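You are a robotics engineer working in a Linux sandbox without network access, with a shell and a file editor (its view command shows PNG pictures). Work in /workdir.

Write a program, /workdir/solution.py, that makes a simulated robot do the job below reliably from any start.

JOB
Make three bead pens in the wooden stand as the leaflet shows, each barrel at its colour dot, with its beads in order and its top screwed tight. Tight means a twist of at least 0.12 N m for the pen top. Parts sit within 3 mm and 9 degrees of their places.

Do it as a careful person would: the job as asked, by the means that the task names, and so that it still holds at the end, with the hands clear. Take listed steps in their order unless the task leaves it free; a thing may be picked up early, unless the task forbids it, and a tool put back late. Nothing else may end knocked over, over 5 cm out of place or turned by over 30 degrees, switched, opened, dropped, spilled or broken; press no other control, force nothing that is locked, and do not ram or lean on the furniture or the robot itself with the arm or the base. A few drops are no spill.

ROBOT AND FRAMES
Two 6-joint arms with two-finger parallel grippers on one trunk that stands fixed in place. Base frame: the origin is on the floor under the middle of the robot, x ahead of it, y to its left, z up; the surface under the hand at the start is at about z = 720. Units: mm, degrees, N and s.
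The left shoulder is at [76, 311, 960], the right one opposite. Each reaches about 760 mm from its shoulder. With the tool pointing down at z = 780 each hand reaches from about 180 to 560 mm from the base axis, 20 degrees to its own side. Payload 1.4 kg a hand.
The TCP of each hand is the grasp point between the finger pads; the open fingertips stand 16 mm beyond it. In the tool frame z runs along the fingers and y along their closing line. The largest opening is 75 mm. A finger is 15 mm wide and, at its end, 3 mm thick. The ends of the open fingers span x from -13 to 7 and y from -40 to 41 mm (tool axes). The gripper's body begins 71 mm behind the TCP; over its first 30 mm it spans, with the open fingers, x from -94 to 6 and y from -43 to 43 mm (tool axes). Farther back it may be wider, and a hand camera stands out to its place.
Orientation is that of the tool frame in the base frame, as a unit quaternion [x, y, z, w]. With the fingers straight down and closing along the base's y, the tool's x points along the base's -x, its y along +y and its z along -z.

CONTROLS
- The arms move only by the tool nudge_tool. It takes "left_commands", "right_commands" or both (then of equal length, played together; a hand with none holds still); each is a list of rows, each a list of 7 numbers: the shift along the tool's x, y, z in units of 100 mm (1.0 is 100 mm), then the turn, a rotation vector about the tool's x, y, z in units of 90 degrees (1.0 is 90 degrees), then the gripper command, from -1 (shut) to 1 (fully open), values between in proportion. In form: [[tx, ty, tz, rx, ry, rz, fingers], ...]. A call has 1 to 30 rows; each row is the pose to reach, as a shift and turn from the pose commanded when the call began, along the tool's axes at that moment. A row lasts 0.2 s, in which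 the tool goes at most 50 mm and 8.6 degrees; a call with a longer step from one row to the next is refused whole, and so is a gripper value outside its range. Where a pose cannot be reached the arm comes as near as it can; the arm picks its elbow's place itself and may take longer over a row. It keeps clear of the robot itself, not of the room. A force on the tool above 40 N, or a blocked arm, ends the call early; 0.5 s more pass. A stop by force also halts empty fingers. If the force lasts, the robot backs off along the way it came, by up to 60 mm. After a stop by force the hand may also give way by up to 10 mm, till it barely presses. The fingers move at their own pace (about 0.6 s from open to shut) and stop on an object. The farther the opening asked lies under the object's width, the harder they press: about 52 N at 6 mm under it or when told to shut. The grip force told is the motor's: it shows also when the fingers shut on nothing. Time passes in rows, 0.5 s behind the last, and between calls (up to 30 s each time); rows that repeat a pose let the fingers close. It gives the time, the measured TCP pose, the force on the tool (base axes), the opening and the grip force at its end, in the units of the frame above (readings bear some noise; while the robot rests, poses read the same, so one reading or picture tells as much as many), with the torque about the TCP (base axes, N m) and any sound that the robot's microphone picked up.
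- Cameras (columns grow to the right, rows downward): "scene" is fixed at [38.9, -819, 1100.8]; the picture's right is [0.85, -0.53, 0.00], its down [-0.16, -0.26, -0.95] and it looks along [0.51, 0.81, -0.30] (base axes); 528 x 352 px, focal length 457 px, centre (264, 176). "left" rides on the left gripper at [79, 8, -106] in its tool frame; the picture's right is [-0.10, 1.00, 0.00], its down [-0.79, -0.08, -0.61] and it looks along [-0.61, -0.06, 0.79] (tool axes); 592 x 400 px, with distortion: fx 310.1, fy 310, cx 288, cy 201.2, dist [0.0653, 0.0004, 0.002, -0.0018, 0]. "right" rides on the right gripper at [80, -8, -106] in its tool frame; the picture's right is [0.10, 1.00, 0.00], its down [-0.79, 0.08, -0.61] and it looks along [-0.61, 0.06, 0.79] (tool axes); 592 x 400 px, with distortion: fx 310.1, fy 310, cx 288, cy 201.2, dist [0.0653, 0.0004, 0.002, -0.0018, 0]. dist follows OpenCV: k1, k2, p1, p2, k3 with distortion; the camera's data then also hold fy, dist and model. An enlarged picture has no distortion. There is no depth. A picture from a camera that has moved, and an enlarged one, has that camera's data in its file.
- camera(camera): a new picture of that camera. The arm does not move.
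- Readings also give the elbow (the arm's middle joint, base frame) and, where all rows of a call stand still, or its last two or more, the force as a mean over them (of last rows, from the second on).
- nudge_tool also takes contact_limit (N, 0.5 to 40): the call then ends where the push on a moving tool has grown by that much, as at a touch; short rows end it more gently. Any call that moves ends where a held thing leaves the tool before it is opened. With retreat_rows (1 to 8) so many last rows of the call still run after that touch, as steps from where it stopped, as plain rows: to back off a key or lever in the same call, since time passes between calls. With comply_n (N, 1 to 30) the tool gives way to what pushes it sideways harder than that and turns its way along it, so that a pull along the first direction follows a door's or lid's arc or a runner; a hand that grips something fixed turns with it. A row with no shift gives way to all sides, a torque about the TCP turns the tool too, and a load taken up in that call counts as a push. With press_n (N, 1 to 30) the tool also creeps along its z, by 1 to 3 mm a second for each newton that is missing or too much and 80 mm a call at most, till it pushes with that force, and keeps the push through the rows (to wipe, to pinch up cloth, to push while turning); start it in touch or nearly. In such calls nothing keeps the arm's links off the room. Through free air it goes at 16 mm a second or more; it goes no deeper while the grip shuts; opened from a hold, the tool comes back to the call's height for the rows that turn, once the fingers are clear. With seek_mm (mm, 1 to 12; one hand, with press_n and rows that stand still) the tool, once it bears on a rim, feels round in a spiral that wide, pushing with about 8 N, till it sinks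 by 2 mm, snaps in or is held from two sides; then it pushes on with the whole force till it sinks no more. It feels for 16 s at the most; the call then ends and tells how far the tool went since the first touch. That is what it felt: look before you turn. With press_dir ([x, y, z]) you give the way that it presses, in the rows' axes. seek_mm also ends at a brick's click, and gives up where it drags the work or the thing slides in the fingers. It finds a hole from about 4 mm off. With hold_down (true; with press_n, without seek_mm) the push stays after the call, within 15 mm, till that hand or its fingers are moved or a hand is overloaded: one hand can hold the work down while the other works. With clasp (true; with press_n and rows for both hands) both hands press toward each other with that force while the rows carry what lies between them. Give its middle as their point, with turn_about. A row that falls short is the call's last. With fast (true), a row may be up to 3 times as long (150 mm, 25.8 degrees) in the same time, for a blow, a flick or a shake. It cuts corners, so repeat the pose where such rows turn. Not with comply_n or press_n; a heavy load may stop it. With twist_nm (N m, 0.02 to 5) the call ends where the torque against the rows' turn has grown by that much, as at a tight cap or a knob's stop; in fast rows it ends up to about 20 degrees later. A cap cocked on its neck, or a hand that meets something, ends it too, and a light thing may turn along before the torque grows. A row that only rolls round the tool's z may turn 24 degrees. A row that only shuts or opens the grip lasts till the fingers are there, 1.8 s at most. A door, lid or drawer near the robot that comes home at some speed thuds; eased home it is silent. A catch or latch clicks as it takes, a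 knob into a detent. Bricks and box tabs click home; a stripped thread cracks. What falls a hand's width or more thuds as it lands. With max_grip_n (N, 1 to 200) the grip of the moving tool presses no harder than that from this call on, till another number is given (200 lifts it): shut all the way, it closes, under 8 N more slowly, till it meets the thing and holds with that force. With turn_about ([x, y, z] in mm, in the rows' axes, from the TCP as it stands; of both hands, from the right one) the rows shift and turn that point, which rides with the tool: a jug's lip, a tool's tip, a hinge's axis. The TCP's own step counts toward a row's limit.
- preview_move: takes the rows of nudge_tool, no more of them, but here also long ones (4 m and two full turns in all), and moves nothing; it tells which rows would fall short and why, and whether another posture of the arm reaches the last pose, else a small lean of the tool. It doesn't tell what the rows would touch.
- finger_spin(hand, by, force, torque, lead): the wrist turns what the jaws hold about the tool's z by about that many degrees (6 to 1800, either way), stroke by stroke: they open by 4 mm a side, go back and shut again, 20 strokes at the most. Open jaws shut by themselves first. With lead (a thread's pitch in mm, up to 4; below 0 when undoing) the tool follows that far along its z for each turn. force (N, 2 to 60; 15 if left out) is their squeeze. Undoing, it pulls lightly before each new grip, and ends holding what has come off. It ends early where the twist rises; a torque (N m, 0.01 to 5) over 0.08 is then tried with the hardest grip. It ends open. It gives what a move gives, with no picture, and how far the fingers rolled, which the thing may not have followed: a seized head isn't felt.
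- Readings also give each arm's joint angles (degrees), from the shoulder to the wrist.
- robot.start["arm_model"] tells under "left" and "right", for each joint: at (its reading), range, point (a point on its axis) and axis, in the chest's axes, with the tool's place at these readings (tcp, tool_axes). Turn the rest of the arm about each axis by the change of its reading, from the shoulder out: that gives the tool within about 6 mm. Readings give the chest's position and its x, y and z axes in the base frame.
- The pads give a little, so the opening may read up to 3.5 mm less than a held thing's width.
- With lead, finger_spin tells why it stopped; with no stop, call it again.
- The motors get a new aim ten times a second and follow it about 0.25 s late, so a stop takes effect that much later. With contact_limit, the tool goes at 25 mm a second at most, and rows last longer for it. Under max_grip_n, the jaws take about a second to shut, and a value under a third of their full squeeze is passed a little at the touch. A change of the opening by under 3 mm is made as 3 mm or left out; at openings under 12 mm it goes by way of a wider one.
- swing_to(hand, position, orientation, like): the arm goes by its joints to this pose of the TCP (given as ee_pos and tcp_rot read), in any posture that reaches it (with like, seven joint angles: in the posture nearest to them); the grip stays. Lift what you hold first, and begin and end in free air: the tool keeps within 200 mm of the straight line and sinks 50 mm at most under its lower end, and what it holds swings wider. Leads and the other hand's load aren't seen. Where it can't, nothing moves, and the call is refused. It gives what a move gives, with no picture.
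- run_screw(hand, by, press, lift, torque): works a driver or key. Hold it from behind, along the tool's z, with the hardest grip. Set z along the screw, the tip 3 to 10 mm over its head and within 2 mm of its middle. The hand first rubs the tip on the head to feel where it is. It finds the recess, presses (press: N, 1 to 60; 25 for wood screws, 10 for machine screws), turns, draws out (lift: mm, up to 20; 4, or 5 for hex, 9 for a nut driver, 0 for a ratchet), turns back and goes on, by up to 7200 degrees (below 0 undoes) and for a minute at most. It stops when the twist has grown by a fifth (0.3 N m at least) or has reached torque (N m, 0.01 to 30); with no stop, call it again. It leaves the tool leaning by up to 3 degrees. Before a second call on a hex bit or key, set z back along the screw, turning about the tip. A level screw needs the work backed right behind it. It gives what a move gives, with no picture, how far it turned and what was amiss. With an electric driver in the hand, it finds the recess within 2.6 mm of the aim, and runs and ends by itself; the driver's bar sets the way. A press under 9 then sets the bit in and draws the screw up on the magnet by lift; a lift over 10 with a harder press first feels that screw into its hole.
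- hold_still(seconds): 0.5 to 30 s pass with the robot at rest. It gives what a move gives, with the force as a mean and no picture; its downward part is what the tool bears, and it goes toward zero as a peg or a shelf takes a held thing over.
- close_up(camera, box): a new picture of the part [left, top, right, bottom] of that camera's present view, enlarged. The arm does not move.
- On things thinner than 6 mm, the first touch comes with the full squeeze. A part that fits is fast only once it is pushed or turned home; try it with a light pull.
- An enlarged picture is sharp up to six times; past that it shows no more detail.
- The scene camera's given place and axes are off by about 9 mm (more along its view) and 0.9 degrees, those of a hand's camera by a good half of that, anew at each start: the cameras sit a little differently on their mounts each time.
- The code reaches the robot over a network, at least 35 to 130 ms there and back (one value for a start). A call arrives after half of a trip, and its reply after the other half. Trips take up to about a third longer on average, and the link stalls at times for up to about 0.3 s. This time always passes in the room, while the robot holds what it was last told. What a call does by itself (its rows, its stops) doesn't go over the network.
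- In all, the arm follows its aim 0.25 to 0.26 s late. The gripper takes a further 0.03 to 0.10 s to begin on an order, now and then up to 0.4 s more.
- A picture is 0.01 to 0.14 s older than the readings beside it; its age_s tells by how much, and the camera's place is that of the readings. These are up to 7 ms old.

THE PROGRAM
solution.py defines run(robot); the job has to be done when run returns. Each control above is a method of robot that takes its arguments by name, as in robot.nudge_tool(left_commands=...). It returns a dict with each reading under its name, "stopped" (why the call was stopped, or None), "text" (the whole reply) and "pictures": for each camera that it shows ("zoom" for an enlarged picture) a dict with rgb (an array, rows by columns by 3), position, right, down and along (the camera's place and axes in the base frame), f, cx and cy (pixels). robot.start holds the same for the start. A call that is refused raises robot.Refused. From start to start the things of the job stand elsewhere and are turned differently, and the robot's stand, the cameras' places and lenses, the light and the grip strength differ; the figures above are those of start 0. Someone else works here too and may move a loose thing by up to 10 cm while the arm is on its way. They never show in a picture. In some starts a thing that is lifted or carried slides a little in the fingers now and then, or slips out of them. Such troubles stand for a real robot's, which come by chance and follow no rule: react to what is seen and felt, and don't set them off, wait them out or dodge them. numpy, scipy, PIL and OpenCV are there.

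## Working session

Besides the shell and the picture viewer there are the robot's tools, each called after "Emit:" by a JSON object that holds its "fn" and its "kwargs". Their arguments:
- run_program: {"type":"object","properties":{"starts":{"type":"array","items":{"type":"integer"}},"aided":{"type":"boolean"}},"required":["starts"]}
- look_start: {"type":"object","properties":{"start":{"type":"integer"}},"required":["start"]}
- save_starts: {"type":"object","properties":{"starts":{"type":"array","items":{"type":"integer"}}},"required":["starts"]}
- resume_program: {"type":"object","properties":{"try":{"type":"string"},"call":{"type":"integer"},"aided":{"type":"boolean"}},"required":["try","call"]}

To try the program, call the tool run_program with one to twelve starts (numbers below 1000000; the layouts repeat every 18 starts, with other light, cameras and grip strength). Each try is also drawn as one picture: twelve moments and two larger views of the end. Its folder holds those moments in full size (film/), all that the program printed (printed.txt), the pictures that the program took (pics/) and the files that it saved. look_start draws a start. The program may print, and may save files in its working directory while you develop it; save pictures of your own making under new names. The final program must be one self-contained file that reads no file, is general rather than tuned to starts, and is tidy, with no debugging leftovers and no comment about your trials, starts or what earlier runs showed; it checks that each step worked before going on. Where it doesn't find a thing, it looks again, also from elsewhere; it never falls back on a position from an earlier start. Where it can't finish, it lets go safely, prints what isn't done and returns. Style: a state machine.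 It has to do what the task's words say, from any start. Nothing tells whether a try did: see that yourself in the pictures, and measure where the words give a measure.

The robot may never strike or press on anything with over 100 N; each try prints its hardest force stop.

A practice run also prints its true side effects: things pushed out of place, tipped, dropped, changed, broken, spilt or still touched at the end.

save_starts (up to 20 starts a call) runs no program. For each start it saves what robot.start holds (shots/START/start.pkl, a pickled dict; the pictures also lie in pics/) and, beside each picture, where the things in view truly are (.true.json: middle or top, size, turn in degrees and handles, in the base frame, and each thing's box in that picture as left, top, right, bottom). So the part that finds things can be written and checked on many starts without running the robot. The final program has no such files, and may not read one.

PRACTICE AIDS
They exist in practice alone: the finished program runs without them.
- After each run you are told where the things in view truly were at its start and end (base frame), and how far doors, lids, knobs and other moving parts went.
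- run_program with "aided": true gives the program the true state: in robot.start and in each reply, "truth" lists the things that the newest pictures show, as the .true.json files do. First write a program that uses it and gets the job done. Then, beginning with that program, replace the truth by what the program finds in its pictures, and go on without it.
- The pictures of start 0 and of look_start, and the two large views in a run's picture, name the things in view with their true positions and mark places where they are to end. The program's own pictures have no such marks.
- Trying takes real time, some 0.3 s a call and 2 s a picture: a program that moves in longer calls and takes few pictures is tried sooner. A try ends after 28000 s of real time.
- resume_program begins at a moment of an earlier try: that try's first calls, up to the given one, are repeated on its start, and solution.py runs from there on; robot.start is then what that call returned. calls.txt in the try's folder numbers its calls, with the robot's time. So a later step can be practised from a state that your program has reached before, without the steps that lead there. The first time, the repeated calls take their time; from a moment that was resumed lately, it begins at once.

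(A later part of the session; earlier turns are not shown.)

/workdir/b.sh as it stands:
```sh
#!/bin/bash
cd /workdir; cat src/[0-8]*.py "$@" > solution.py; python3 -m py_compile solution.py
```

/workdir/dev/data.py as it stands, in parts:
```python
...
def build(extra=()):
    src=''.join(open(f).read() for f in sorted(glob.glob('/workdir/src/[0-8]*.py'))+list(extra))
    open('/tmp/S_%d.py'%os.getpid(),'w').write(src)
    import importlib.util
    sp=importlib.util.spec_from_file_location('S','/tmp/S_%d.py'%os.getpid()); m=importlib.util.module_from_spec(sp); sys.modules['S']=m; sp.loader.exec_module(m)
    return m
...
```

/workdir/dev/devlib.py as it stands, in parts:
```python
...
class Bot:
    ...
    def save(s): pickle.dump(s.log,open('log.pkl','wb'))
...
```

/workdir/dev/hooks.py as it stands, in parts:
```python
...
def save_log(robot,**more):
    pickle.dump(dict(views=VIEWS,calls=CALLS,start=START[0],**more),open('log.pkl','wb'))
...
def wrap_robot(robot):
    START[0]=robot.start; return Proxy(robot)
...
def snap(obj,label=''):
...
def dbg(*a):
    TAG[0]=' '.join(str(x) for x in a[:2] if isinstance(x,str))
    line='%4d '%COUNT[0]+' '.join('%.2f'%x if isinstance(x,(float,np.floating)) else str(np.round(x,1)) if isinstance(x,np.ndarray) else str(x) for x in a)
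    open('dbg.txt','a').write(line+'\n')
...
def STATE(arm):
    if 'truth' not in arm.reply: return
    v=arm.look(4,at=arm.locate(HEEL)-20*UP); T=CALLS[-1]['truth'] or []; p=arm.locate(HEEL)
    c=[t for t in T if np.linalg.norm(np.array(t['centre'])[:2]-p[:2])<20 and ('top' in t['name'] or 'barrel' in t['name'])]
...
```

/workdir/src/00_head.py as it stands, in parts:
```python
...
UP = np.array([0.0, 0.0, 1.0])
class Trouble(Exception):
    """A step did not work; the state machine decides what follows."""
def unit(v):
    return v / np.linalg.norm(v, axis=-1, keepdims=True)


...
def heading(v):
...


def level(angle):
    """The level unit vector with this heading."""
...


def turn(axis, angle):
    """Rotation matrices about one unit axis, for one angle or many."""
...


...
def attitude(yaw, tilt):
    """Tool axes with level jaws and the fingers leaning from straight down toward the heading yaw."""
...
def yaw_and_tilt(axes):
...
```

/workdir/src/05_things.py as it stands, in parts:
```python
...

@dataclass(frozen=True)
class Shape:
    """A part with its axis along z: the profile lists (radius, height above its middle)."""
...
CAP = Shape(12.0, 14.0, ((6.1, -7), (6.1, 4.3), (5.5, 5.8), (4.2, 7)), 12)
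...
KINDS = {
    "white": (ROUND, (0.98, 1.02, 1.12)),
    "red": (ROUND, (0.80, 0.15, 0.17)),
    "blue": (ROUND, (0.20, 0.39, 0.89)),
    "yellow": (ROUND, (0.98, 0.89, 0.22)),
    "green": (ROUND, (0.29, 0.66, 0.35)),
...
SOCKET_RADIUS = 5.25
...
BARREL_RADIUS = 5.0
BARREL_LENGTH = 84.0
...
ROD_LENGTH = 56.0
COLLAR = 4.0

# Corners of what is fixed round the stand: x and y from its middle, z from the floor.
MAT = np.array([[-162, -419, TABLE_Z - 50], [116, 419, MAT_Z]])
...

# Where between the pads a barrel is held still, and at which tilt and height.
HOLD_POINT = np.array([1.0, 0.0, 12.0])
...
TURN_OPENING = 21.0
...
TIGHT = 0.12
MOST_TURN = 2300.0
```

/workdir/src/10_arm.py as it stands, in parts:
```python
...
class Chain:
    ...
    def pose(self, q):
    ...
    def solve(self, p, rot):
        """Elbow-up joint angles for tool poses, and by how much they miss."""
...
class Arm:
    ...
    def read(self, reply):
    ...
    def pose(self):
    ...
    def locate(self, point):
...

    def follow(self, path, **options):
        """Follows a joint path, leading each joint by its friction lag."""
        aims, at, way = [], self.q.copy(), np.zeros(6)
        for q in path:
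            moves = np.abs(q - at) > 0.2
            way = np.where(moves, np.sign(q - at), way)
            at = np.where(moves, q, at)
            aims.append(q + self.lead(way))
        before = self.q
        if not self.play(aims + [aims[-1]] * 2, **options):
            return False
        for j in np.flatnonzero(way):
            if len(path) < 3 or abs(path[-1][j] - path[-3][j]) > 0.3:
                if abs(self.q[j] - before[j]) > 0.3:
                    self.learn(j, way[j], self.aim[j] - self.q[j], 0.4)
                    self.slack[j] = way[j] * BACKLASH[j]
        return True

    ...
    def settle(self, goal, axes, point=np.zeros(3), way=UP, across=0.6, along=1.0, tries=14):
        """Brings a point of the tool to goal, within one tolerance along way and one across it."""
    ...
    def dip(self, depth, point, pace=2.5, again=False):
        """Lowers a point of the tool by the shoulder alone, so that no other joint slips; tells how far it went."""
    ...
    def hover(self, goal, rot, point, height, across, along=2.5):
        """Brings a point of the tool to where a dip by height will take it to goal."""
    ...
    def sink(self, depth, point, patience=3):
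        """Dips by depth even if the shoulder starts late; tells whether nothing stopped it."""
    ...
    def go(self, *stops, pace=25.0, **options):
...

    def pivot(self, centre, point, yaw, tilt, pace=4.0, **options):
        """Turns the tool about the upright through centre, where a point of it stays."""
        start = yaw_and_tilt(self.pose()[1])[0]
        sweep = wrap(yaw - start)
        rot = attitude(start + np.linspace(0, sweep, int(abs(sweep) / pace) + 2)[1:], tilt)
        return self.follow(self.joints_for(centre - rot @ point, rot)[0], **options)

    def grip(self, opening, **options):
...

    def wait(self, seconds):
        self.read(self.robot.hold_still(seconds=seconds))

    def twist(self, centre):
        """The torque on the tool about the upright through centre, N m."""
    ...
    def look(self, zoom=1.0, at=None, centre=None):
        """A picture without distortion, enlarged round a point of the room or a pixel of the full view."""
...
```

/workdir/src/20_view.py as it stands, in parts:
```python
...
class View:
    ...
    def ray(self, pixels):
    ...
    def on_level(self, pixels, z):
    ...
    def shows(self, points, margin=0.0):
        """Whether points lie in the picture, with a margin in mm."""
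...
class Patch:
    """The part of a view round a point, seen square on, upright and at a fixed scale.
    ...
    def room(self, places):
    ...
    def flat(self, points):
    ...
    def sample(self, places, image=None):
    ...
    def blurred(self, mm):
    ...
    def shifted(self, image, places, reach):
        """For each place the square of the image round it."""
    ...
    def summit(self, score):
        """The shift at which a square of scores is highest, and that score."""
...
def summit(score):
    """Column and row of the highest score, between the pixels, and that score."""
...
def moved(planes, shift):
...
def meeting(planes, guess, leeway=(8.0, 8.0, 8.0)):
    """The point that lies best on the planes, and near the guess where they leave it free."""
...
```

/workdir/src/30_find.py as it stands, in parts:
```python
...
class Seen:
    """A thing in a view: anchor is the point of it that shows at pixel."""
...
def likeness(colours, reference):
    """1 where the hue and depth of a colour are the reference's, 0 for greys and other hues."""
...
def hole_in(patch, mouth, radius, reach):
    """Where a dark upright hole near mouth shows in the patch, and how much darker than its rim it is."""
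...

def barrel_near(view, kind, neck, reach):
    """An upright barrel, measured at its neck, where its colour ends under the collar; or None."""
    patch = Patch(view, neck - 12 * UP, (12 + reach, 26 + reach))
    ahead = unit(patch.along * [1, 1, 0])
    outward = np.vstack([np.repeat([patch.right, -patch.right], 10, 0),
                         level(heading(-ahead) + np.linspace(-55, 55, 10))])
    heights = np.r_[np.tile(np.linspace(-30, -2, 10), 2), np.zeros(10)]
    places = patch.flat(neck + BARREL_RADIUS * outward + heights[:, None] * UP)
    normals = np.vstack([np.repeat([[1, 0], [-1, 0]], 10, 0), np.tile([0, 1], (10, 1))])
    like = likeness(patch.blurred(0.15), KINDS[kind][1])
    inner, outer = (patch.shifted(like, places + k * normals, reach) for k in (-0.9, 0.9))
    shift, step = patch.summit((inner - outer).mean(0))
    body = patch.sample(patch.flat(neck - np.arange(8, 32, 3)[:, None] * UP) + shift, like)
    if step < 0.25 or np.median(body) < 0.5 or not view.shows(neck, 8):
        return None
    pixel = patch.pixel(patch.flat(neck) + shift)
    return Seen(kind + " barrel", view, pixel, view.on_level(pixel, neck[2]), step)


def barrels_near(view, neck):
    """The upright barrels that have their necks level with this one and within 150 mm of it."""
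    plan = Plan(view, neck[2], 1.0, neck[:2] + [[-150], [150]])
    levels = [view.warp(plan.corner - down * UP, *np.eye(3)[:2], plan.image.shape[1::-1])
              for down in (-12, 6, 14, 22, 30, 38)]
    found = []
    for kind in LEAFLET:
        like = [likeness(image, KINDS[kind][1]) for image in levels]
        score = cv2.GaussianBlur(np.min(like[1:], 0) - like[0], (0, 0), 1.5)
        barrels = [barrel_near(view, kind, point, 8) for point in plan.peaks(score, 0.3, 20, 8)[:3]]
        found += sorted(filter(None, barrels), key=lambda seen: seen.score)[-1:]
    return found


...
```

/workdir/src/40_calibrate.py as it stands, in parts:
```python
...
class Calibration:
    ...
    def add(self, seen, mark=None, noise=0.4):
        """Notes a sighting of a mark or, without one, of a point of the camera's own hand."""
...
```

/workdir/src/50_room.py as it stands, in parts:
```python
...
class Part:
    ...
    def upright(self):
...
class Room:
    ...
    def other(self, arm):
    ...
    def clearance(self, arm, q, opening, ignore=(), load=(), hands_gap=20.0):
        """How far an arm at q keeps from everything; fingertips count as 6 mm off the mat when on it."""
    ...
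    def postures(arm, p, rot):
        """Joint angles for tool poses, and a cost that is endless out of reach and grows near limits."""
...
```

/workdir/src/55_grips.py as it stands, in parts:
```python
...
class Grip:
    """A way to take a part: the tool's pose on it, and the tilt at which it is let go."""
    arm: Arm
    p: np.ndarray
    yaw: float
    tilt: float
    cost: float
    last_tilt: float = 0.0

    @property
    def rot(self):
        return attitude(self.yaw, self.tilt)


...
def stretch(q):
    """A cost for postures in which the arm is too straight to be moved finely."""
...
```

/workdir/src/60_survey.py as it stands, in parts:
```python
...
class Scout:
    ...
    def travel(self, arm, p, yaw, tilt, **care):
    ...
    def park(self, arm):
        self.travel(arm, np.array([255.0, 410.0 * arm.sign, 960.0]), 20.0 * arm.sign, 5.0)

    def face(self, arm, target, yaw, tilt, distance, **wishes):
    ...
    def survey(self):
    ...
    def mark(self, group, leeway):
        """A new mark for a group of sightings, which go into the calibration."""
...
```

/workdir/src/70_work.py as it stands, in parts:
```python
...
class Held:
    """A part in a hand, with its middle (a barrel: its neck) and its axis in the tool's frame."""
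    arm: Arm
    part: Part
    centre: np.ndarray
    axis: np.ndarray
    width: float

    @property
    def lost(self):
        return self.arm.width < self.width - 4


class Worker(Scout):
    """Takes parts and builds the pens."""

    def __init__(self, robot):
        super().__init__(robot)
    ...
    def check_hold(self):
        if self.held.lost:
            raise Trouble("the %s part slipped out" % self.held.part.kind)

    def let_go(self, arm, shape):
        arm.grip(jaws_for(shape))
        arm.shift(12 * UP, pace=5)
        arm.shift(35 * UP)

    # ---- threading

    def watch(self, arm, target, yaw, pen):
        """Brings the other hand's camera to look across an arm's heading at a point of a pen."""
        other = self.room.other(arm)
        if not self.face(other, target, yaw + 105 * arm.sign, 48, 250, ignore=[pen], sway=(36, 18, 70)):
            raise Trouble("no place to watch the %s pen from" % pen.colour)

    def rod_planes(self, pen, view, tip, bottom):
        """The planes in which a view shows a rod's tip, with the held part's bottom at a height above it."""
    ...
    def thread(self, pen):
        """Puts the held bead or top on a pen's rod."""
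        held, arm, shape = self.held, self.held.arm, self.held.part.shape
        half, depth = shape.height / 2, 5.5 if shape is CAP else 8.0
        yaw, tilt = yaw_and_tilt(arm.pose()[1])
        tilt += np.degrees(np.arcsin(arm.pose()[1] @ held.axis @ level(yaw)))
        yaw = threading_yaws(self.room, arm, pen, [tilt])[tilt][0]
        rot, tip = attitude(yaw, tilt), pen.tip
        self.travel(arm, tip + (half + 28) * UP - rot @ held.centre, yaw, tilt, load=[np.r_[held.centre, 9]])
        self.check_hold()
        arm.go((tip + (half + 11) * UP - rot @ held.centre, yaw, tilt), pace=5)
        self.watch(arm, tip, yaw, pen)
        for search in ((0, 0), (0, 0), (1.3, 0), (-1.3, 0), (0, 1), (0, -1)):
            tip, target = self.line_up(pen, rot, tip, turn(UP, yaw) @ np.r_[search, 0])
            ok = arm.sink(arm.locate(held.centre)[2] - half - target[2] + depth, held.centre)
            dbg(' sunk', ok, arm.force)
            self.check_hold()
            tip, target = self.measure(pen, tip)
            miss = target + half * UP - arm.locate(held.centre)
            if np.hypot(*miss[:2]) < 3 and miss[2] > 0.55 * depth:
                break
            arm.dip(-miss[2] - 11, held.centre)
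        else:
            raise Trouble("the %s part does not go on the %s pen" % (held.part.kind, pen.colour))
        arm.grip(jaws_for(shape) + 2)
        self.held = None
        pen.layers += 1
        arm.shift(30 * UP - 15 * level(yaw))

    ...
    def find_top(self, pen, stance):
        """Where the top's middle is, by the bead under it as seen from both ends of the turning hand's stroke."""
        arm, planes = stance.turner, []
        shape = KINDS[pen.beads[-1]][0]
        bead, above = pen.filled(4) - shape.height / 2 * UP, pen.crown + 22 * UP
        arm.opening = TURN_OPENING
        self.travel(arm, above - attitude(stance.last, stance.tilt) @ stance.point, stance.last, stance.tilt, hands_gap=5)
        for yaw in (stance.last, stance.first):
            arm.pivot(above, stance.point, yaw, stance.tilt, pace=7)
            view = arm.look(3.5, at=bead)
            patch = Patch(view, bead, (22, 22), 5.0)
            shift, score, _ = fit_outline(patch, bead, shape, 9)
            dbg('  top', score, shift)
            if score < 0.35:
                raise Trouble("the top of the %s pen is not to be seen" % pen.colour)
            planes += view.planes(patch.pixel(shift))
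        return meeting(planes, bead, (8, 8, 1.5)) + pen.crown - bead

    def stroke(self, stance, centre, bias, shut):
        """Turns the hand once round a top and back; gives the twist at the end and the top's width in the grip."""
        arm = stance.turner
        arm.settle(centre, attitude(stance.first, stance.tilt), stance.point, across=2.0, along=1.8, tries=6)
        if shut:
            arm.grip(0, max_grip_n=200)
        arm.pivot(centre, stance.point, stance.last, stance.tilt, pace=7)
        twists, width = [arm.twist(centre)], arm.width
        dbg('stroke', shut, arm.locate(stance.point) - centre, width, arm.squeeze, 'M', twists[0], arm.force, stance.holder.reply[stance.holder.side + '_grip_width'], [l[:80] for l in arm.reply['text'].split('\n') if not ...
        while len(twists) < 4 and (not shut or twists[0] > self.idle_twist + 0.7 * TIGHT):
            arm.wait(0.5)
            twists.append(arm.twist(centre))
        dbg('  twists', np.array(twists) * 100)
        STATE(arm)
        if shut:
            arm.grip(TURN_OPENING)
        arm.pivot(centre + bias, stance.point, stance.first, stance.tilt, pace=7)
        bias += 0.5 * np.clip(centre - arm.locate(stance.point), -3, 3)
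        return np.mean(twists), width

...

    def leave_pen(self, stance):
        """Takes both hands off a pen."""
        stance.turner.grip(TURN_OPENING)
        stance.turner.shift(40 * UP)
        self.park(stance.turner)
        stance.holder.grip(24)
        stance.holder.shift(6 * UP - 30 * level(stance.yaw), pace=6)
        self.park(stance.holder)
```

```bash
cd /workdir; python3 - <<'E'
s=open('src/10_arm.py').read()
s=s.replace('''    def follow(self, path, **options):
        """Follows a joint path, leading each joint by its friction lag."""
        aims, at, way = [], self.q.copy(), np.zeros(6)
''','''    def follow(self, path, opening=None, **options):
        """Follows a joint path, leading each joint by its friction lag; the fingers go to opening first."""
        aims, at, way = [], self.q.copy(), np.zeros(6)
        if opening is not None:
            self.opening, aims = opening, [self.aim] * 2
''')
open('src/10_arm.py','w').write(s)

s=open('src/30_find.py').read()
a=s.index('def barrel_near('); b=s.index('def barrels_near(')
s=s[:a]+'''def barrel_near(view, kind, end, reach, axis=-UP, leans=(0,)):
    """The end of a barrel's coloured part, which runs from there along axis; or None."""
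    patch = Patch(view, end, (36 + reach, 36 + reach) if len(leans) > 1 else (12 + reach, 34 + reach))
    like, best = likeness(patch.blurred(0.15), KINDS[kind][1]), (0.25, None, None)
    for lean in leans:
        way = turn(patch.along, lean) @ axis
        side = unit(np.cross(patch.along, way))
        arc = np.radians(np.linspace(-55, 55, 10))[:, None]
        outward = np.vstack([np.repeat([side, -side], 12, 0), np.sin(arc) * side + np.cos(arc) * np.cross(side, way)
                             * -np.sign(np.cross(side, way) @ patch.along)])
        lengths = np.r_[np.tile(np.linspace(2, 32, 12), 2), np.zeros(10)]
        places = patch.flat(end + BARREL_RADIUS * outward + lengths[:, None] * way)
        normals = unit(patch.flat(end + np.vstack([outward[:24], np.tile(-way, (10, 1))])))
        inner, outer = (patch.shifted(like, places + k * normals, reach) for k in (-0.9, 0.9))
        shift, step = patch.summit((inner - outer).mean(0))
        body = patch.sample(patch.flat(end + np.arange(8, 32, 3)[:, None] * way) + shift, like)
        if step > best[0] and np.median(body) > 0.5:
            best = step, patch.pixel(shift), way
    step, pixel, way = best
    if way is None or not view.shows(end, 8):
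        return None
    return Seen(kind + " barrel", view, pixel, view.on_level(pixel, end[2]), step, way)


'''+s[b:]
open('src/30_find.py','w').write(s)

s=open('src/55_grips.py').read()
s=s.replace('''@dataclass
class Stance:''','''def barrel_grip(room, barrel, pen):
    """The best way to take an upright barrel under its neck and bring it to its socket, or None."""
    found, tilts = [], np.arange(35, 61, 5)
    for arm in room.arms:
        ends = []
        for neck, rise in ((barrel.mark.at, 0), (pen.neck, 15)):
            p, swings = neck - (BARREL_GRIP - rise) * UP, np.arange(-40, 41, 10)
            yaws = heading(p - arm.chain.base) + swings
            q, cost = room.postures(arm, np.array([p, p + 45 * UP])[:, None, None], attitude(*np.meshgrid(yaws, tilts)))
            gaps = room.clearance(arm, q[0], 32, [barrel], hands_gap=-np.inf)
            ends.append((yaws, cost.sum(0) + stretch(q[0]) + np.maximum(14 - gaps, 0) + (swings / 25) ** 2))
        for row, tilt in enumerate(tilts):
            cost = sum(cost[row].min() for _, cost in ends) + abs(tilt - 48) / 10
            yaw, last_yaw = (yaws[cost[row].argmin()] for yaws, cost in ends)
            found.append(Grip(arm, barrel.mark.at - BARREL_GRIP * UP, yaw, tilt, cost, tilt, last_yaw))
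    return min((grip for grip in found if np.isfinite(grip.cost)), key=lambda grip: grip.cost, default=None)


@dataclass
class Stance:''')
s=s.replace('''    """A way to take a part: the tool's pose on it, and the tilt at which it is let go."""''','''    """A way to take a part: the tool's pose on it, and the tilt and heading at which it is let go."""''')
s=s.replace('''    last_tilt: float = 0.0
''','''    last_tilt: float = 0.0
    last_yaw: float = 0.0
''')
open('src/55_grips.py','w').write(s)

s=open('src/05_things.py').read()
s=s.replace('''# Where between the pads a barrel is held still''','''# How far under its neck a barrel is carried.
BARREL_GRIP = 15.0

# Where between the pads a barrel is held still''')
open('src/05_things.py','w').write(s)

s=open('src/60_survey.py').read()
s=s.replace('''        self.travel(arm, np.array([255.0, 410.0 * arm.sign, 960.0]), 20.0 * arm.sign, 5.0)
''','''        home = np.array([255.0, 410.0 * arm.sign, 960.0])
        if np.linalg.norm(arm.pose()[0] - home) > 25:
            self.travel(arm, home, 20.0 * arm.sign, 5.0)
''')
open('src/60_survey.py','w').write(s)

s=open('src/70_work.py').read()
s=s.replace('''(a barrel: its neck)''','''(a barrel: its foot)''')
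s=s.replace('''    # ---- threading
''','''    # ---- barrels

    def take_barrel(self, barrel, grip):
        arm = grip.arm
        arm.opening = 32
        self.travel(arm, grip.p + 15 * UP - 40 * level(grip.yaw), grip.yaw, grip.tilt)
        seen = barrel_near(arm.look(3, at=barrel.mark.at - 10 * UP), barrel.kind, barrel.mark.at, 6)
        if not seen:
            self.room.barrels.remove(barrel)
            raise Trouble("the %s barrel is not where it was" % barrel.kind)
        self.calibration.add(seen, barrel.mark, 0.3)
        self.calibration.solve(2)
        goal = barrel.mark.at - BARREL_GRIP * UP
        arm.go((goal, grip.yaw, grip.tilt), pace=8)
        arm.settle(goal, grip.rot, across=1.0, along=2.0)
        arm.grip(0, max_grip_n=200)
        dbg('barrel', barrel.kind, arm.side, grip.yaw, grip.tilt, arm.pose()[0] - goal, arm.width, arm.squeeze)
        if not 6 < arm.width < 11:
            arm.grip(32)
            arm.shift(15 * UP - 40 * level(grip.yaw))
            raise Trouble("the fingers did not close on the %s barrel" % barrel.kind)
        p, rot = arm.pose()
        self.held = Held(arm, barrel, rot.T @ (barrel.mark.at - (BARREL_LENGTH - COLLAR) * UP - p), rot.T @ UP, arm.width)
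        self.room.barrels.remove(barrel)
        arm.shift(50 * UP, pace=6)
        self.check_hold()

    def measure_barrel(self, pen):
        """Finds the held barrel's foot and axis in its hand; gives the socket's mouth for the holding arm."""
        held, arm = self.held, self.held.arm
        p, rot = arm.pose()
        foot, axis, mouth = p + rot @ held.centre, rot @ held.axis, pen.socket.at
        planes, slants, shifts = [], [], []
        for eye, zoom in ((arm, 1.7), (self.room.other(arm), 3.0)):
            view = eye.look(zoom, at=foot)
            patch = Patch(view, mouth)
            place, depth = hole_in(patch, mouth, SOCKET_RADIUS, 7)
            seen = barrel_near(view, pen.colour, foot, 14, axis, np.arange(-16, 17, 1.0))
            dbg('  foot', eye.side, place, depth, seen and seen.score, seen and seen.axis * 57)
            if not seen or depth < 0.4:
                raise Trouble("the %s barrel is not to be seen over its socket" % pen.colour)
            shifts.append(patch.room(place) - mouth)
            planes += moved(view.planes(seen.pixel), -shifts[-1])
            slants.append((unit(np.cross(view.ray(seen.pixel), seen.axis)), np.zeros(3)))
        foot = meeting(planes, foot) + shifts[0]
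        axis = unit(meeting(slants, axis))
        dbg('  in hand', rot.T @ (foot - p) - held.centre, axis * 57, 'off', foot - shifts[0] - mouth)
        held.centre, held.axis = rot.T @ (foot - p), rot.T @ axis
        return mouth + shifts[0]

    def seat(self, pen, yaw):
        """Lets the held barrel down into its socket."""
        held, arm, mouth = self.held, self.held.arm, pen.socket.at
        rot = attitude(yaw, held.upright_tilt)
        load = [np.r_[held.centre + length * held.axis, 5] for length in range(5, 140, 10)]
        self.travel(arm, mouth + 30 * UP - rot @ held.centre, yaw, held.upright_tilt, load=load)
        self.check_hold()
        self.watch(arm, mouth + 20 * UP, yaw, pen)
        for _ in range(3):
            for attempt in range(4):
                target = self.measure_barrel(pen)
                out = arm.locate(held.centre) - target
                miss = np.linalg.norm(out + out[2] * arm.arc(held.centre))
                if 4 < out[2] < 13 and miss < 0.9 + 0.3 * attempt and (arm.pose()[1] @ held.axis)[2] > 0.998:
                    break
                arm.hover(target, attitude(yaw, held.upright_tilt), held.centre, 9, 0.7)
                self.check_hold()
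            sunk = arm.sink(arm.locate(held.centre)[2] - target[2] + 17, held.centre, patience=2)
            depth = target[2] - arm.locate(held.centre)[2]
            dbg(' sunk', sunk, depth, arm.force)
            self.check_hold()
            if depth > 9:
                break
            arm.dip(-depth - 14, held.centre)
        else:
            raise Trouble("the %s barrel does not go into its socket" % pen.colour)
        arm.grip(16)
        arm.grip(30)
        self.held = None
        arm.shift(-35 * level(yaw))
        seen = barrel_near(arm.look(2.5, at=pen.neck - 10 * UP), pen.colour, pen.neck, 8)
        dbg(' seated', seen and Patch(seen.view, pen.neck).flat(seen.anchor))
        if not seen:
            raise Trouble("the %s barrel does not stand in its socket" % pen.colour)
        pen.seated = True

    # ---- threading
''')
s=s.replace('''        return self.arm.width < self.width - 4
''','''        return self.arm.width < self.width - 4

    @property
    def upright_tilt(self):
        """The tool's tilt at which the part stands upright."""
        return np.degrees(np.arctan2(-self.axis[0], -self.axis[2]))
''')
s=s.replace('''        yaw, tilt = yaw_and_tilt(arm.pose()[1])
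        tilt += np.degrees(np.arcsin(arm.pose()[1] @ held.axis @ level(yaw)))
''','''        tilt = held.upright_tilt
''')
a=s.index('    def stroke('); b=s.index('    def leave_pen(')
s=s[:a]+'''    def stroke(self, stance, centre, bias, opening):
        """Turns the hand round a top and back; gives the twist and the fingers' opening at the far end."""
        arm = stance.turner
        arm.settle(centre, attitude(stance.first, stance.tilt), stance.point, across=2.0, along=1.8, tries=6)
        arm.pivot(centre, stance.point, stance.last, stance.tilt, opening=opening, max_grip_n=200)
        twist, width = arm.twist(centre), arm.width
        dbg('stroke', arm.locate(stance.point) - centre, width, arm.squeeze, 'M', twist, arm.force, [l[:80] for l in arm.reply['text'].split('\\n') if not l.startswith(('left','right','chest','time'))])
        STATE(arm)
        arm.pivot(centre + bias, stance.point, stance.first, stance.tilt, opening=TURN_OPENING)
        bias += 0.5 * np.clip(centre - arm.locate(stance.point), -3, 3)
        return twist, width

    def tighten(self, pen, stance):
        """Turns a top stroke by stroke, until it has long taken more than the twist asked for."""
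        arm, bias, sweep = stance.turner, np.zeros(3), stance.first - stance.last
        centre = self.find_top(pen, stance)
        arm.hover(centre, attitude(stance.first, stance.tilt), stance.point, 0, 1.2, 1.5)
        twists, firm = [self.stroke(stance, centre, bias, TURN_OPENING)[0] for _ in range(2)], 0
        for _ in range(int(MOST_TURN / sweep)):
            twist, width = self.stroke(stance, centre, bias, 0)
            if abs(width - CAP.width + 1) > 2:
                raise Trouble("the fingers did not close on the top of the %s pen" % pen.colour)
            if twist - np.mean(twists[:2]) > TIGHT:
                firm += 1
            if firm >= max(3, 230 / sweep):
                pen.tight = True
                return
        raise Trouble("the top of the %s pen does not get tight" % pen.colour)

'''+s[b:]
open('src/70_work.py','w').write(s)
s=open('src/10_arm.py').read()
s=s.replace("def pivot(self, centre, point, yaw, tilt, pace=4.0, **options):","def pivot(self, centre, point, yaw, tilt, **options):").replace("int(abs(sweep) / pace) + 2)[1:], tilt)","int(abs(sweep) / 7) + 2)[1:], tilt)")
s=s.replace('''    def wait(self, seconds):
        self.read(self.robot.hold_still(seconds=seconds))

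''','')
open('src/10_arm.py','w').write(s)
s=open('src/70_work.py').read()
s=s.replace("stance.tilt, pace=7)","stance.tilt)")
open('src/70_work.py','w').write(s)
E
python3 - <<'E'
import sys; sys.path.insert(0,'/workdir/dev')
from data import *
S=build()
for t in (0,20,50,-20):
    rot=S.attitude(30,t); ax=rot.T@S.UP; print(t,np.degrees(np.arctan2(-ax[0],-ax[2])))
E
cat > dev/r1.py <<'E'
def run(robot):
    robot=wrap_robot(robot); s=Worker(robot)
    try:
        s.survey(); snap(s); dbg('surveyed',s.room.origin,sorted(p.kind for p in s.room.parts))
        for pen in s.room.pens:
            barrel=[b for b in s.room.barrels if b.kind==pen.colour][0]
            g=barrel_grip(s.room,barrel,pen); s.park(s.room.other(g.arm))
            s.take_barrel(barrel,g); s.seat(pen,g.last_yaw)
        for a in s.arms: s.park(a)
        snap(s)
    except Trouble as e: print(e)
    finally:
        save_log(robot)
E
./b.sh dev/hooks.py dev/r1.py
```

```text
0 -0.0
20 20.0
50 50.0
-20 -20.0
```

Emit:
{"fn": "run_program", "kwargs": {"starts": [20,21,24], "aided": true}}

```text
start 20: the program ran to its end; ended at 69 s after 63 calls; force stops 0; side effects: bp pink is still touched; picture: runs/032_start20/film.png
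truly, at the start (base frame, mm): pen barrel middle [495.0, -370.0, 796.0], turned -90.0 degrees; round bead middle [365.0, 195.0, 733.0], turned -90.0 degrees; faceted bead middle [240.0, -282.0, 728.0], turned -1.0 degrees; flat bead middle [307.0, 313.0, 730.0], turned 136.0 degrees; round bead middle [479.0, 130.0, 733.0], turned 74.0 degrees; pen barrel middle [495.0, -270.0, 796.0], turned -90.0 degrees; round bead middle [289.0, -215.0, 733.0], turned -54.0 degrees; flat bead middle [314.0, 98.0, 730.0], turned -4.0 degrees; round bead middle [465.0, 306.0, 733.0], turned 20.0 degrees; faceted bead middle [365.0, 140.0, 733.0], turned -90.0 degrees; pen barrel middle [495.0, -320.0, 796.0], turned -90.0 degrees; faceted bead middle [305.0, 195.0, 733.0], turned -90.0 degrees; round bead middle [403.0, 173.0, 733.0], turned -68.0 degrees; flat bead middle [342.0, 272.0, 730.0], turned -172.0 degrees; pen top middle [248.0, 78.0, 726.0], turned -85.0 degrees; pen top middle [301.0, -23.0, 733.0], turned 83.0 degrees
truly, at the end (base frame, mm): pen barrel middle [414.0, 28.0, 864.0], turned -68.0 degrees; round bead middle [365.0, 195.0, 733.0], turned -90.0 degrees; faceted bead middle [240.0, -282.0, 728.0], turned -1.0 degrees; flat bead middle [307.0, 313.0, 730.0], turned 136.0 degrees; round bead middle [479.0, 130.0, 733.0], turned 74.0 degrees; round bead middle [289.0, -215.0, 733.0], turned -54.0 degrees; flat bead middle [314.0, 98.0, 730.0], turned -4.0 degrees; round bead middle [465.0, 306.0, 733.0], turned 20.0 degrees; faceted bead middle [365.0, 140.0, 733.0], turned -90.0 degrees; faceted bead middle [305.0, 195.0, 733.0], turned -90.0 degrees; round bead middle [403.0, 173.0, 733.0], turned -68.0 degrees; flat bead middle [342.0, 272.0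, 730.0], turned -172.0 degrees; pen top middle [248.0, 78.0, 726.0], turned -84.0 degrees; pen top middle [301.0, -23.0, 733.0], turned 83.0 degrees; pen top middle [275.0, -65.0, 733.0], turned -27.0 degrees; pen stand middle [415.0, -50.0, 746.0], turned -90.0 degrees
the pink barrel is not to be seen over its socket

start 21: the program ran to its end; ended at 73 s after 60 calls; force stops 0; side effects: bp pink is still touched; picture: runs/032_start21/film.png
truly, at the start (base frame, mm): pen barrel middle [445.0, -370.0, 796.0], turned -90.0 degrees; round bead middle [317.0, 183.0, 733.0], turned -102.0 degrees; faceted bead middle [239.0, -265.0, 733.0], turned 99.0 degrees; flat bead middle [276.0, 286.0, 730.0], turned -169.0 degrees; round bead middle [427.0, 129.0, 733.0], turned 169.0 degrees; pen barrel middle [445.0, -270.0, 796.0], turned -90.0 degrees; round bead middle [171.0, -226.0, 727.0], turned 78.0 degrees; flat bead middle [255.0, 140.0, 730.0], turned -90.0 degrees; round bead middle [416.0, 282.0, 733.0], turned 57.0 degrees; faceted bead middle [345.0, 99.0, 733.0], turned -44.0 degrees; pen barrel middle [445.0, -320.0, 796.0], turned -90.0 degrees; faceted bead middle [255.0, 195.0, 733.0], turned -90.0 degrees; round bead middle [410.0, 217.0, 733.0], turned -24.0 degrees; round bead middle [196.0, -408.0, 727.0], turned 106.0 degrees; flat bead middle [315.0, 250.0, 730.0], turned -90.0 degrees; pen top middle [275.0, 39.0, 733.0], turned 169.0 degrees
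truly, at the end (base frame, mm): pen barrel middle [364.0, 17.0, 862.0], turned -71.0 degrees; round bead middle [317.0, 183.0, 733.0], turned -102.0 degrees; faceted bead middle [239.0, -265.0, 733.0], turned 99.0 degrees; flat bead middle [276.0, 286.0, 730.0], turned -169.0 degrees; round bead middle [427.0, 129.0, 733.0], turned 169.0 degrees; pen barrel middle [445.0, -270.0, 796.0], turned -90.0 degrees; round bead middle [171.0, -226.0, 727.0], turned 78.0 degrees; flat bead middle [255.0, 140.0, 730.0], turned -90.0 degrees; round bead middle [416.0, 282.0, 733.0], turned 57.0 degrees; faceted bead middle [345.0, 99.0, 733.0], turned -44.0 degrees; pen barrel middle [445.0, -320.0, 796.0], turned -90.0 degrees; round bead middle [410.0, 217.0, 733.0], turned -25.0 degrees; round bead middle [196.0, -408.0, 727.0], turned 106.0 degrees; flat bead middle [315.0, 250.0, 730.0], turned -90.0 degrees; pen top middle [275.0, 39.0, 733.0], turned 169.0 degrees; pen top middle [293.0, -171.0, 733.0], turned 78.0 degrees
the pink barrel is not to be seen over its socket

start 24: the program ran to its end; ended at 71 s after 61 calls; force stops 0; side effects: bp pink is still touched; picture: runs/032_start24/film.png
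truly, at the start (base frame, mm): pen barrel middle [495.0, -270.0, 796.0], turned -90.0 degrees; round bead middle [383.0, 286.0, 733.0], turned 46.0 degrees; faceted bead middle [267.0, -226.0, 733.0], turned -25.0 degrees; flat bead middle [323.0, 376.0, 730.0], turned -17.0 degrees; round bead middle [473.0, 266.0, 733.0], turned 143.0 degrees; pen barrel middle [495.0, -170.0, 796.0], turned -90.0 degrees; round bead middle [271.0, -93.0, 733.0], turned -89.0 degrees; flat bead middle [298.0, 197.0, 730.0], turned 26.0 degrees; round bead middle [439.0, 423.0, 733.0], turned 9.0 degrees; faceted bead middle [365.0, 198.0, 733.0], turned 22.0 degrees; pen barrel middle [495.0, -220.0, 796.0], turned -90.0 degrees; faceted bead middle [293.0, 312.0, 733.0], turned -6.0 degrees; round bead middle [418.0, 331.0, 733.0], turned -4.0 degrees; flat bead middle [366.0, 369.0, 730.0], turned -76.0 degrees; pen top middle [325.0, 120.0, 733.0], turned 163.0 degrees; pen top middle [321.0, 92.0, 733.0], turned 27.0 degrees
truly, at the end (base frame, mm): pen barrel middle [415.0, 123.0, 863.0], turned -66.0 degrees; round bead middle [383.0, 286.0, 733.0], turned 46.0 degrees; flat bead middle [323.0, 376.0, 730.0], turned -17.0 degrees; round bead middle [473.0, 266.0, 733.0], turned 143.0 degrees; pen barrel middle [495.0, -170.0, 796.0], turned -90.0 degrees; flat bead middle [298.0, 197.0, 730.0], turned 26.0 degrees; round bead middle [439.0, 423.0, 733.0], turned 9.0 degrees; faceted bead middle [365.0, 198.0, 733.0], turned 22.0 degrees; pen barrel middle [495.0, -220.0, 796.0], turned -90.0 degrees; faceted bead middle [293.0, 312.0, 733.0], turned -6.0 degrees; round bead middle [418.0, 331.0, 733.0], turned -4.0 degrees; flat bead middle [366.0, 369.0, 730.0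], turned -76.0 degrees; pen top middle [325.0, 120.0, 733.0], turned 163.0 degrees; pen top middle [321.0, 92.0, 733.0], turned 27.0 degrees; pen top middle [338.0, 5.0, 733.0], turned 38.0 degrees; pen stand middle [415.0, 50.0, 746.0], turned -90.0 degrees
the pink barrel is not to be seen over its socket
```

```bash
cd /workdir; cut -c1-200 runs/032_start2[01]/dbg.txt
```

```text
  53 surveyed [406.2 -39.6   0. ] ['black', 'blue', 'gold', 'gold', 'green', 'purple', 'red', 'teal', 'white', 'white', 'yellow']
  59 barrel pink right 22.63 60 [-0.2  0.3 -0.2] 9.40 55.80
  63   foot right [-0.1 -7. ] -0.03 0.77 [-0.2 -0.1 57. ]
  52 surveyed [359.3 -50.4   0. ] ['black', 'gold', 'gold', 'green', 'pink', 'purple', 'red', 'teal', 'white', 'white', 'white', 'yellow']
  56 barrel pink right 29.19 55 [-0.2 -0.9  1. ] 9.20 59.10
  60   foot right [4.2 7. ] 0.01 0.98 [ 1.3 -0.1 57. ]
```

```bash
cd /workdir; python3 - <<'E'
from PIL import Image
import glob
W=Image.new('RGB',(592*3,400))
for k,n in enumerate((20,21,24)):
    f=sorted(glob.glob('runs/032_start%d/pics/*_zoom.png'%n))[-1]; W.paste(Image.open(f).rotate(180),(592*k,0))
W.save('/tmp/m.png')
E
```

```text
(no output)
```

View /tmp/m.png

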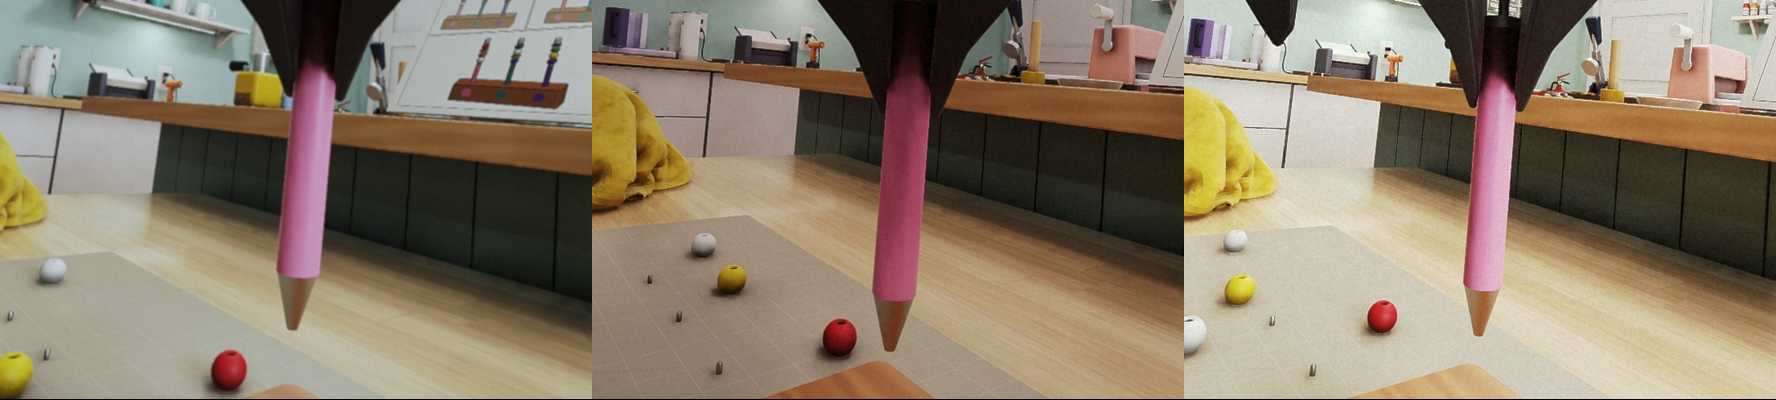

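```bash
cd /workdir; python3 - <<'E'
s=open('src/70_work.py').read()
a=s.index('    def measure_barrel('); b=s.index('    def seat(')
s=s[:a]+'''    def measure_barrel(self, pen):
        """Finds where the held barrel is, as against its socket, and how it leans."""
        held, arm, mouth = self.held, self.held.arm, pen.socket.at
        p, rot = arm.pose()
        axis = rot @ held.axis
        end = p + rot @ held.centre + NIB * axis
        views = arm.look(2, at=end + 10 * UP), self.room.other(arm).look(3, at=end - 8 * UP)
        own, side = seen = [barrel_near(view, pen.colour, end, 16, axis, np.arange(-20, 21.0)) for view in views]
        patch = Patch(views[1], mouth)
        place, depth = hole_in(patch, mouth, SOCKET_RADIUS, 7)
        dbg('  foot', place, depth, [s and round(s.score, 2) for s in seen])
        if not all(seen) or depth < 0.4:
            raise Trouble("the %s barrel is not to be seen over its socket" % pen.colour)
        end = meeting(views[0].planes(own.pixel)[:1] + moved(views[1].planes(side.pixel), mouth - patch.room(place)), end)
        axis = unit(meeting([(unit(np.cross(one.view.ray(one.pixel), one.axis)), 0 * UP) for one in seen], axis))
        dbg('  in hand', rot.T @ (end - NIB * axis - p) - held.centre, axis * 57, 'off', end - NIB * axis - mouth)
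        held.centre, held.axis = rot.T @ (end - NIB * axis - p), rot.T @ axis

'''+s[b:]
a=s.index("        self.watch(arm, mouth + 20 * UP, yaw, pen)"); b=s.index("        arm.grip(16)")
s=s[:a]+'''        self.watch(arm, mouth + 20 * UP, yaw, pen)
        for _ in range(3):
            for _ in range(2):
                self.measure_barrel(pen)
                arm.hover(mouth, attitude(yaw, held.upright_tilt), held.centre, 6, 1.0)
                self.check_hold()
            sunk = arm.sink(arm.locate(held.centre)[2] - mouth[2] + 26, held.centre, patience=2)
            depth = mouth[2] - arm.locate(held.centre)[2]
            dbg(' sunk', sunk, depth, arm.force)
            self.check_hold()
            if depth > NIB + 2:
                break
            arm.dip(-depth - 16, held.centre)
        else:
            raise Trouble("the %s barrel does not go into its socket" % pen.colour)
'''+s[b:]
s=s.replace("self.travel(arm, mouth + 30 * UP - rot @ held.centre, yaw, held.upright_tilt, load=load)","self.travel(arm, mouth + 25 * UP - rot @ held.centre, yaw, held.upright_tilt, load=load)")
open('src/70_work.py','w').write(s)
s=open('src/05_things.py').read()
s=s.replace("COLLAR = 4.0\n","COLLAR = 4.0\nNIB = 14.0\n")
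open('src/05_things.py','w').write(s)
E
./b.sh dev/hooks.py dev/r1.py
```

```text
(no output)
```

Emit:
{"fn": "run_program", "kwargs": {"starts": [20,27,33], "aided": true}}

```text
start 20: the program ran to its end; ended at 185 s after 133 calls; force stops 0; side effects: none; picture: runs/033_start20/film.png
truly, at the start (base frame, mm): pen barrel middle [495.0, -370.0, 796.0], turned -90.0 degrees; round bead middle [365.0, 195.0, 733.0], turned -90.0 degrees; faceted bead middle [240.0, -282.0, 728.0], turned -1.0 degrees; flat bead middle [307.0, 313.0, 730.0], turned 136.0 degrees; round bead middle [479.0, 130.0, 733.0], turned 74.0 degrees; pen barrel middle [495.0, -270.0, 796.0], turned -90.0 degrees; round bead middle [289.0, -215.0, 733.0], turned -54.0 degrees; flat bead middle [314.0, 98.0, 730.0], turned -4.0 degrees; round bead middle [465.0, 306.0, 733.0], turned 20.0 degrees; faceted bead middle [365.0, 140.0, 733.0], turned -90.0 degrees; pen barrel middle [495.0, -320.0, 796.0], turned -90.0 degrees; faceted bead middle [305.0, 195.0, 733.0], turned -90.0 degrees; round bead middle [403.0, 173.0, 733.0], turned -68.0 degrees; flat bead middle [342.0, 272.0, 730.0], turned -172.0 degrees; pen top middle [248.0, 78.0, 726.0], turned -85.0 degrees; pen top middle [301.0, -23.0, 733.0], turned 83.0 degrees
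truly, at the end (base frame, mm): pen barrel middle [414.0, 19.0, 802.0], turned -66.0 degrees; round bead middle [365.0, 195.0, 733.0], turned -90.0 degrees; faceted bead middle [240.0, -282.0, 728.0], turned -1.0 degrees; flat bead middle [307.0, 313.0, 730.0], turned 136.0 degrees; round bead middle [479.0, 130.0, 733.0], turned 74.0 degrees; pen barrel middle [414.0, -51.0, 802.0], turned -28.0 degrees; round bead middle [289.0, -215.0, 733.0], turned -54.0 degrees; flat bead middle [314.0, 98.0, 730.0], turned -4.0 degrees; round bead middle [465.0, 306.0, 733.0], turned 20.0 degrees; faceted bead middle [365.0, 140.0, 733.0], turned -90.0 degrees; pen barrel middle [414.0, -121.0, 802.0], turned -60.0 degrees; faceted bead middle [305.0, 195.0, 733.0], turned -90.0 degrees; round bead middle [403.0, 173.0, 733.0], turned -68.0 degrees; round bead middle [280.0, -389.0, 733.0], turned -126.0 degrees; flat bead middle [342.0, 272.0, 730.0], turned -172.0 degrees; pen top middle [248.0, 78.0, 726.0], turned -85.0 degrees

start 27: the program ran to its end; ended at 212 s after 134 calls; force stops 0; side effects: none; picture: runs/033_start27/film.png
truly, at the start (base frame, mm): pen barrel middle [595.0, -220.0, 796.0], turned -90.0 degrees; round bead middle [481.0, 344.0, 733.0], turned 167.0 degrees; faceted bead middle [426.0, -168.0, 733.0], turned 86.0 degrees; flat bead middle [411.0, 491.0, 730.0], turned -27.0 degrees; round bead middle [498.0, 242.0, 733.0], turned 30.0 degrees; pen barrel middle [595.0, -120.0, 796.0], turned -90.0 degrees; round bead middle [356.0, -65.0, 733.0], turned -65.0 degrees; flat bead middle [395.0, 304.0, 730.0], turned 134.0 degrees; round bead middle [498.0, 387.0, 733.0], turned -31.0 degrees; faceted bead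 middle [454.0, 302.0, 733.0], turned 103.0 degrees; pen barrel middle [595.0, -170.0, 796.0], turned -90.0 degrees; faceted bead middle [436.0, 351.0, 733.0], turned -176.0 degrees; round bead middle [564.0, 362.0, 733.0], turned -157.0 degrees; round bead middle [438.0, -265.0, 733.0], turned 70.0 degrees; flat bead middle [480.0, 424.0, 730.0], turned -81.0 degrees; pen top middle [346.0, 147.0, 726.0], turned -80.0 degrees
truly, at the end (base frame, mm): pen barrel middle [515.0, 170.0, 802.0], turned -73.0 degrees; round bead middle [481.0, 344.0, 733.0], turned 167.0 degrees; faceted bead middle [426.0, -168.0, 733.0], turned 86.0 degrees; flat bead middle [411.0, 491.0, 730.0], turned -27.0 degrees; round bead middle [498.0, 242.0, 733.0], turned 30.0 degrees; pen barrel middle [515.0, 101.0, 802.0], turned -83.0 degrees; round bead middle [356.0, -65.0, 733.0], turned -65.0 degrees; flat bead middle [395.0, 304.0, 730.0], turned 134.0 degrees; faceted bead middle [454.0, 302.0, 733.0], turned 103.0 degrees; pen barrel middle [515.0, 30.0, 802.0], turned -67.0 degrees; faceted bead middle [436.0, 351.0, 733.0], turned -176.0 degrees; round bead middle [438.0, -265.0, 733.0], turned 70.0 degrees; pen top middle [346.0, 147.0, 726.0], turned -80.0 degrees; pen top middle [427.0, 76.0, 733.0], turned 79.0 degrees; pen top middle [349.0, 65.0, 727.0], turned -172.0 degrees

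start 33: the program ran to its end; ended at 199 s after 137 calls; force stops 0; side effects: none; picture: runs/033_start33/film.png
truly, at the start (base frame, mm): pen barrel middle [645.0, -270.0, 796.0], turned -90.0 degrees; round bead middle [492.0, 311.0, 733.0], turned -36.0 degrees; faceted bead middle [452.0, -251.0, 733.0], turned -105.0 degrees; flat bead middle [456.0, 385.0, 730.0], turned -131.0 degrees; pen barrel middle [645.0, -170.0, 796.0], turned -90.0 degrees; round bead middle [416.0, -194.0, 733.0], turned -42.0 degrees; flat bead middle [455.0, 240.0, 730.0], turned -90.0 degrees; round bead middle [623.0, 339.0, 733.0], turned 72.0 degrees; faceted bead middle [491.0, 266.0, 733.0], turned -67.0 degrees; pen barrel middle [645.0, -220.0, 796.0], turned -90.0 degrees; faceted bead middle [455.0, 295.0, 733.0], turned -90.0 degrees; round bead middle [565.0, 324.0, 733.0], turned 37.0 degrees; round bead middle [464.0, -361.0, 733.0], turned 148.0 degrees; flat bead middle [521.0, 369.0, 730.0], turned -139.0 degrees; pen top middle [421.0, 86.0, 733.0], turned 73.0 degrees; pen top middle [469.0, 55.0, 733.0], turned -33.0 degrees
truly, at the end (base frame, mm): pen barrel middle [564.0, 119.0, 802.0], turned -75.0 degrees; round bead middle [492.0, 311.0, 733.0], turned -36.0 degrees; faceted bead middle [452.0, -251.0, 733.0], turned -105.0 degrees; flat bead middle [456.0, 385.0, 730.0], turned -131.0 degrees; pen barrel middle [564.0, 49.0, 802.0], turned -40.0 degrees; round bead middle [416.0, -194.0, 733.0], turned -42.0 degrees; flat bead middle [455.0, 240.0, 730.0], turned -90.0 degrees; round bead middle [623.0, 339.0, 733.0], turned 72.0 degrees; faceted bead middle [491.0, 266.0, 733.0], turned -67.0 degrees; pen barrel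 middle [564.0, -21.0, 802.0], turned -71.0 degrees; faceted bead middle [455.0, 295.0, 733.0], turned -90.0 degrees; round bead middle [565.0, 324.0, 733.0], turned 37.0 degrees; round bead middle [463.0, -361.0, 733.0], turned 148.0 degrees; flat bead middle [521.0, 369.0, 730.0], turned -139.0 degrees; pen top middle [421.0, 86.0, 733.0], turned 73.0 degrees; pen top middle [469.0, 55.0, 733.0], turned -33.0 degrees
```

```bash
cd /workdir; cut -c1-200 runs/033_start{20,33}/dbg.txt
```

```text
  53 surveyed [407.1 -39.4   0. ] ['black', 'blue', 'gold', 'gold', 'green', 'purple', 'red', 'teal', 'white', 'white', 'yellow']
  58 barrel pink right 22.73 60 [ 0.8 -0.5  0.8] 9.20 55.80
  63   foot [-0.3 -0.8] 1.47 [np.float32(0.8), np.float32(1.0)]
  63   in hand [ 0.9 -0.6  1.8] [ 0.2  0.8 57. ] off [ 1.9  0.6 24.9]
  67   foot [-0.5 -0.6] 1.48 [np.float32(0.91), np.float32(1.0)]
  67   in hand [-0.   0.6  0.2] [ 0.3 -1.1 57. ] off [2.3 3.  7.3]
  74  sunk True 25.76 [0.4 0.4 1.6]
  78  seated [-2.   0.3]
  84 barrel teal right -24.41 55 [1.2 1.  0.9] 9.20 55.30
  89   foot [ 1.3 -0.6] 1.42 [np.float32(0.98), np.float32(0.92)]
  89   in hand [ 0.6  1.1 -0.6] [ 1.9  1.5 56.9] off [-2.6 -0.6 22. ]
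  93   foot [ 0.9 -0.1] 1.45 [np.float32(0.95), np.float32(0.82)]
  93   in hand [-0.6 -0.5 -0.3] [-1.2  0.5 57. ] off [2.9 0.8 6.5]
 101  sunk True 25.61 [ 0.2 -0.5  2. ]
 105  seated [-0.7  0.5]
 112 barrel purple right -0.87 45 [ 0.5  0.4 -0.3] 9.20 55.50
 117   foot [ 1.6 -0.9] 1.24 [np.float32(0.99), np.float32(0.95)]
 117   in hand [1.2 0.5 1.9] [ 1.3  1.8 57. ] off [-0.9 -0.6 23.1]
 121   foot [ 1.3 -0.4] 1.29 [np.float32(0.98), np.float32(0.91)]
 121   in hand [-0.2 -0.2 -0.6] [-0.4  0.8 57. ] off [2.7 0.3 6.6]
 127  sunk True 26.16 [0.6 0.5 2.5]
 131  seated [0.1 0.3]
  52 surveyed [570.7  53.3   0. ] ['black', 'blue', 'gold', 'gold', 'green', 'pink', 'purple', 'red', 'teal', 'white', 'white', 'yellow']
  57 barrel pink right 23.44 60 [ 0.1 -0.2 -0.3] 9.30 51.70
  62   foot [-5.1 -6.3] 0.86 [np.float32(1.0), np.float32(0.96)]
  62   in hand [ 2.3 -0.1  3.2] [ 0.2  0.9 57. ] off [-1.8  2.6 25.1]
  69   foot [-4.9 -7. ] 0.84 [np.float32(1.0), np.float32(1.0)]
  69   in hand [-1.6 -0.1 -0.1] [-0.6  0.6 57. ] off [0.9 1.3 5.9]
  75  sunk True 26.47 [-1.8 -1.5  3.1]
  79  seated [-1.  -2.5]
  86 barrel teal right -17.19 60 [0.9 1.  0.4] 9.30 51.40
  91   foot [-3.5 -5. ] 0.90 [np.float32(0.99), np.float32(0.89)]
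  91   in hand [2.4 0.8 1. ] [ 0.5 -0.1 57. ] off [-3.8  0.  19.7]
  99   foot [-3.  -5.7] 0.91 [np.float32(0.98), np.float32(0.8)]
  99   in hand [-1.2 -0.1 -0.6] [ 0.8  0.5 57. ] off [3.  2.1 9.4]
 106  sunk True 25.35 [-1.2 -1.6  1.8]
 110  seated [-0.1 -2. ]
 116 barrel purple right 8.12 50 [0.7 0.7 1.4] 9.30 51.00
 121   foot [-1.6 -1.9] 1.03 [np.float32(0.98), np.float32(0.84)]
 121   in hand [2.  1.  2.6] [ 1.1  0.1 57. ] off [ 0.4  6.3 20.4]
 126   foot [-2.  -1.5] 1.05 [np.float32(0.97), np.float32(0.77)]
 126   in hand [-1.7 -0.  -0.9] [ 0.2  0.1 57. ] off [1.7 1.  7.6]
 131  sunk True 27.50 [-1.3 -0.4  1.6]
 135  seated [-0.2 -0.8]
```

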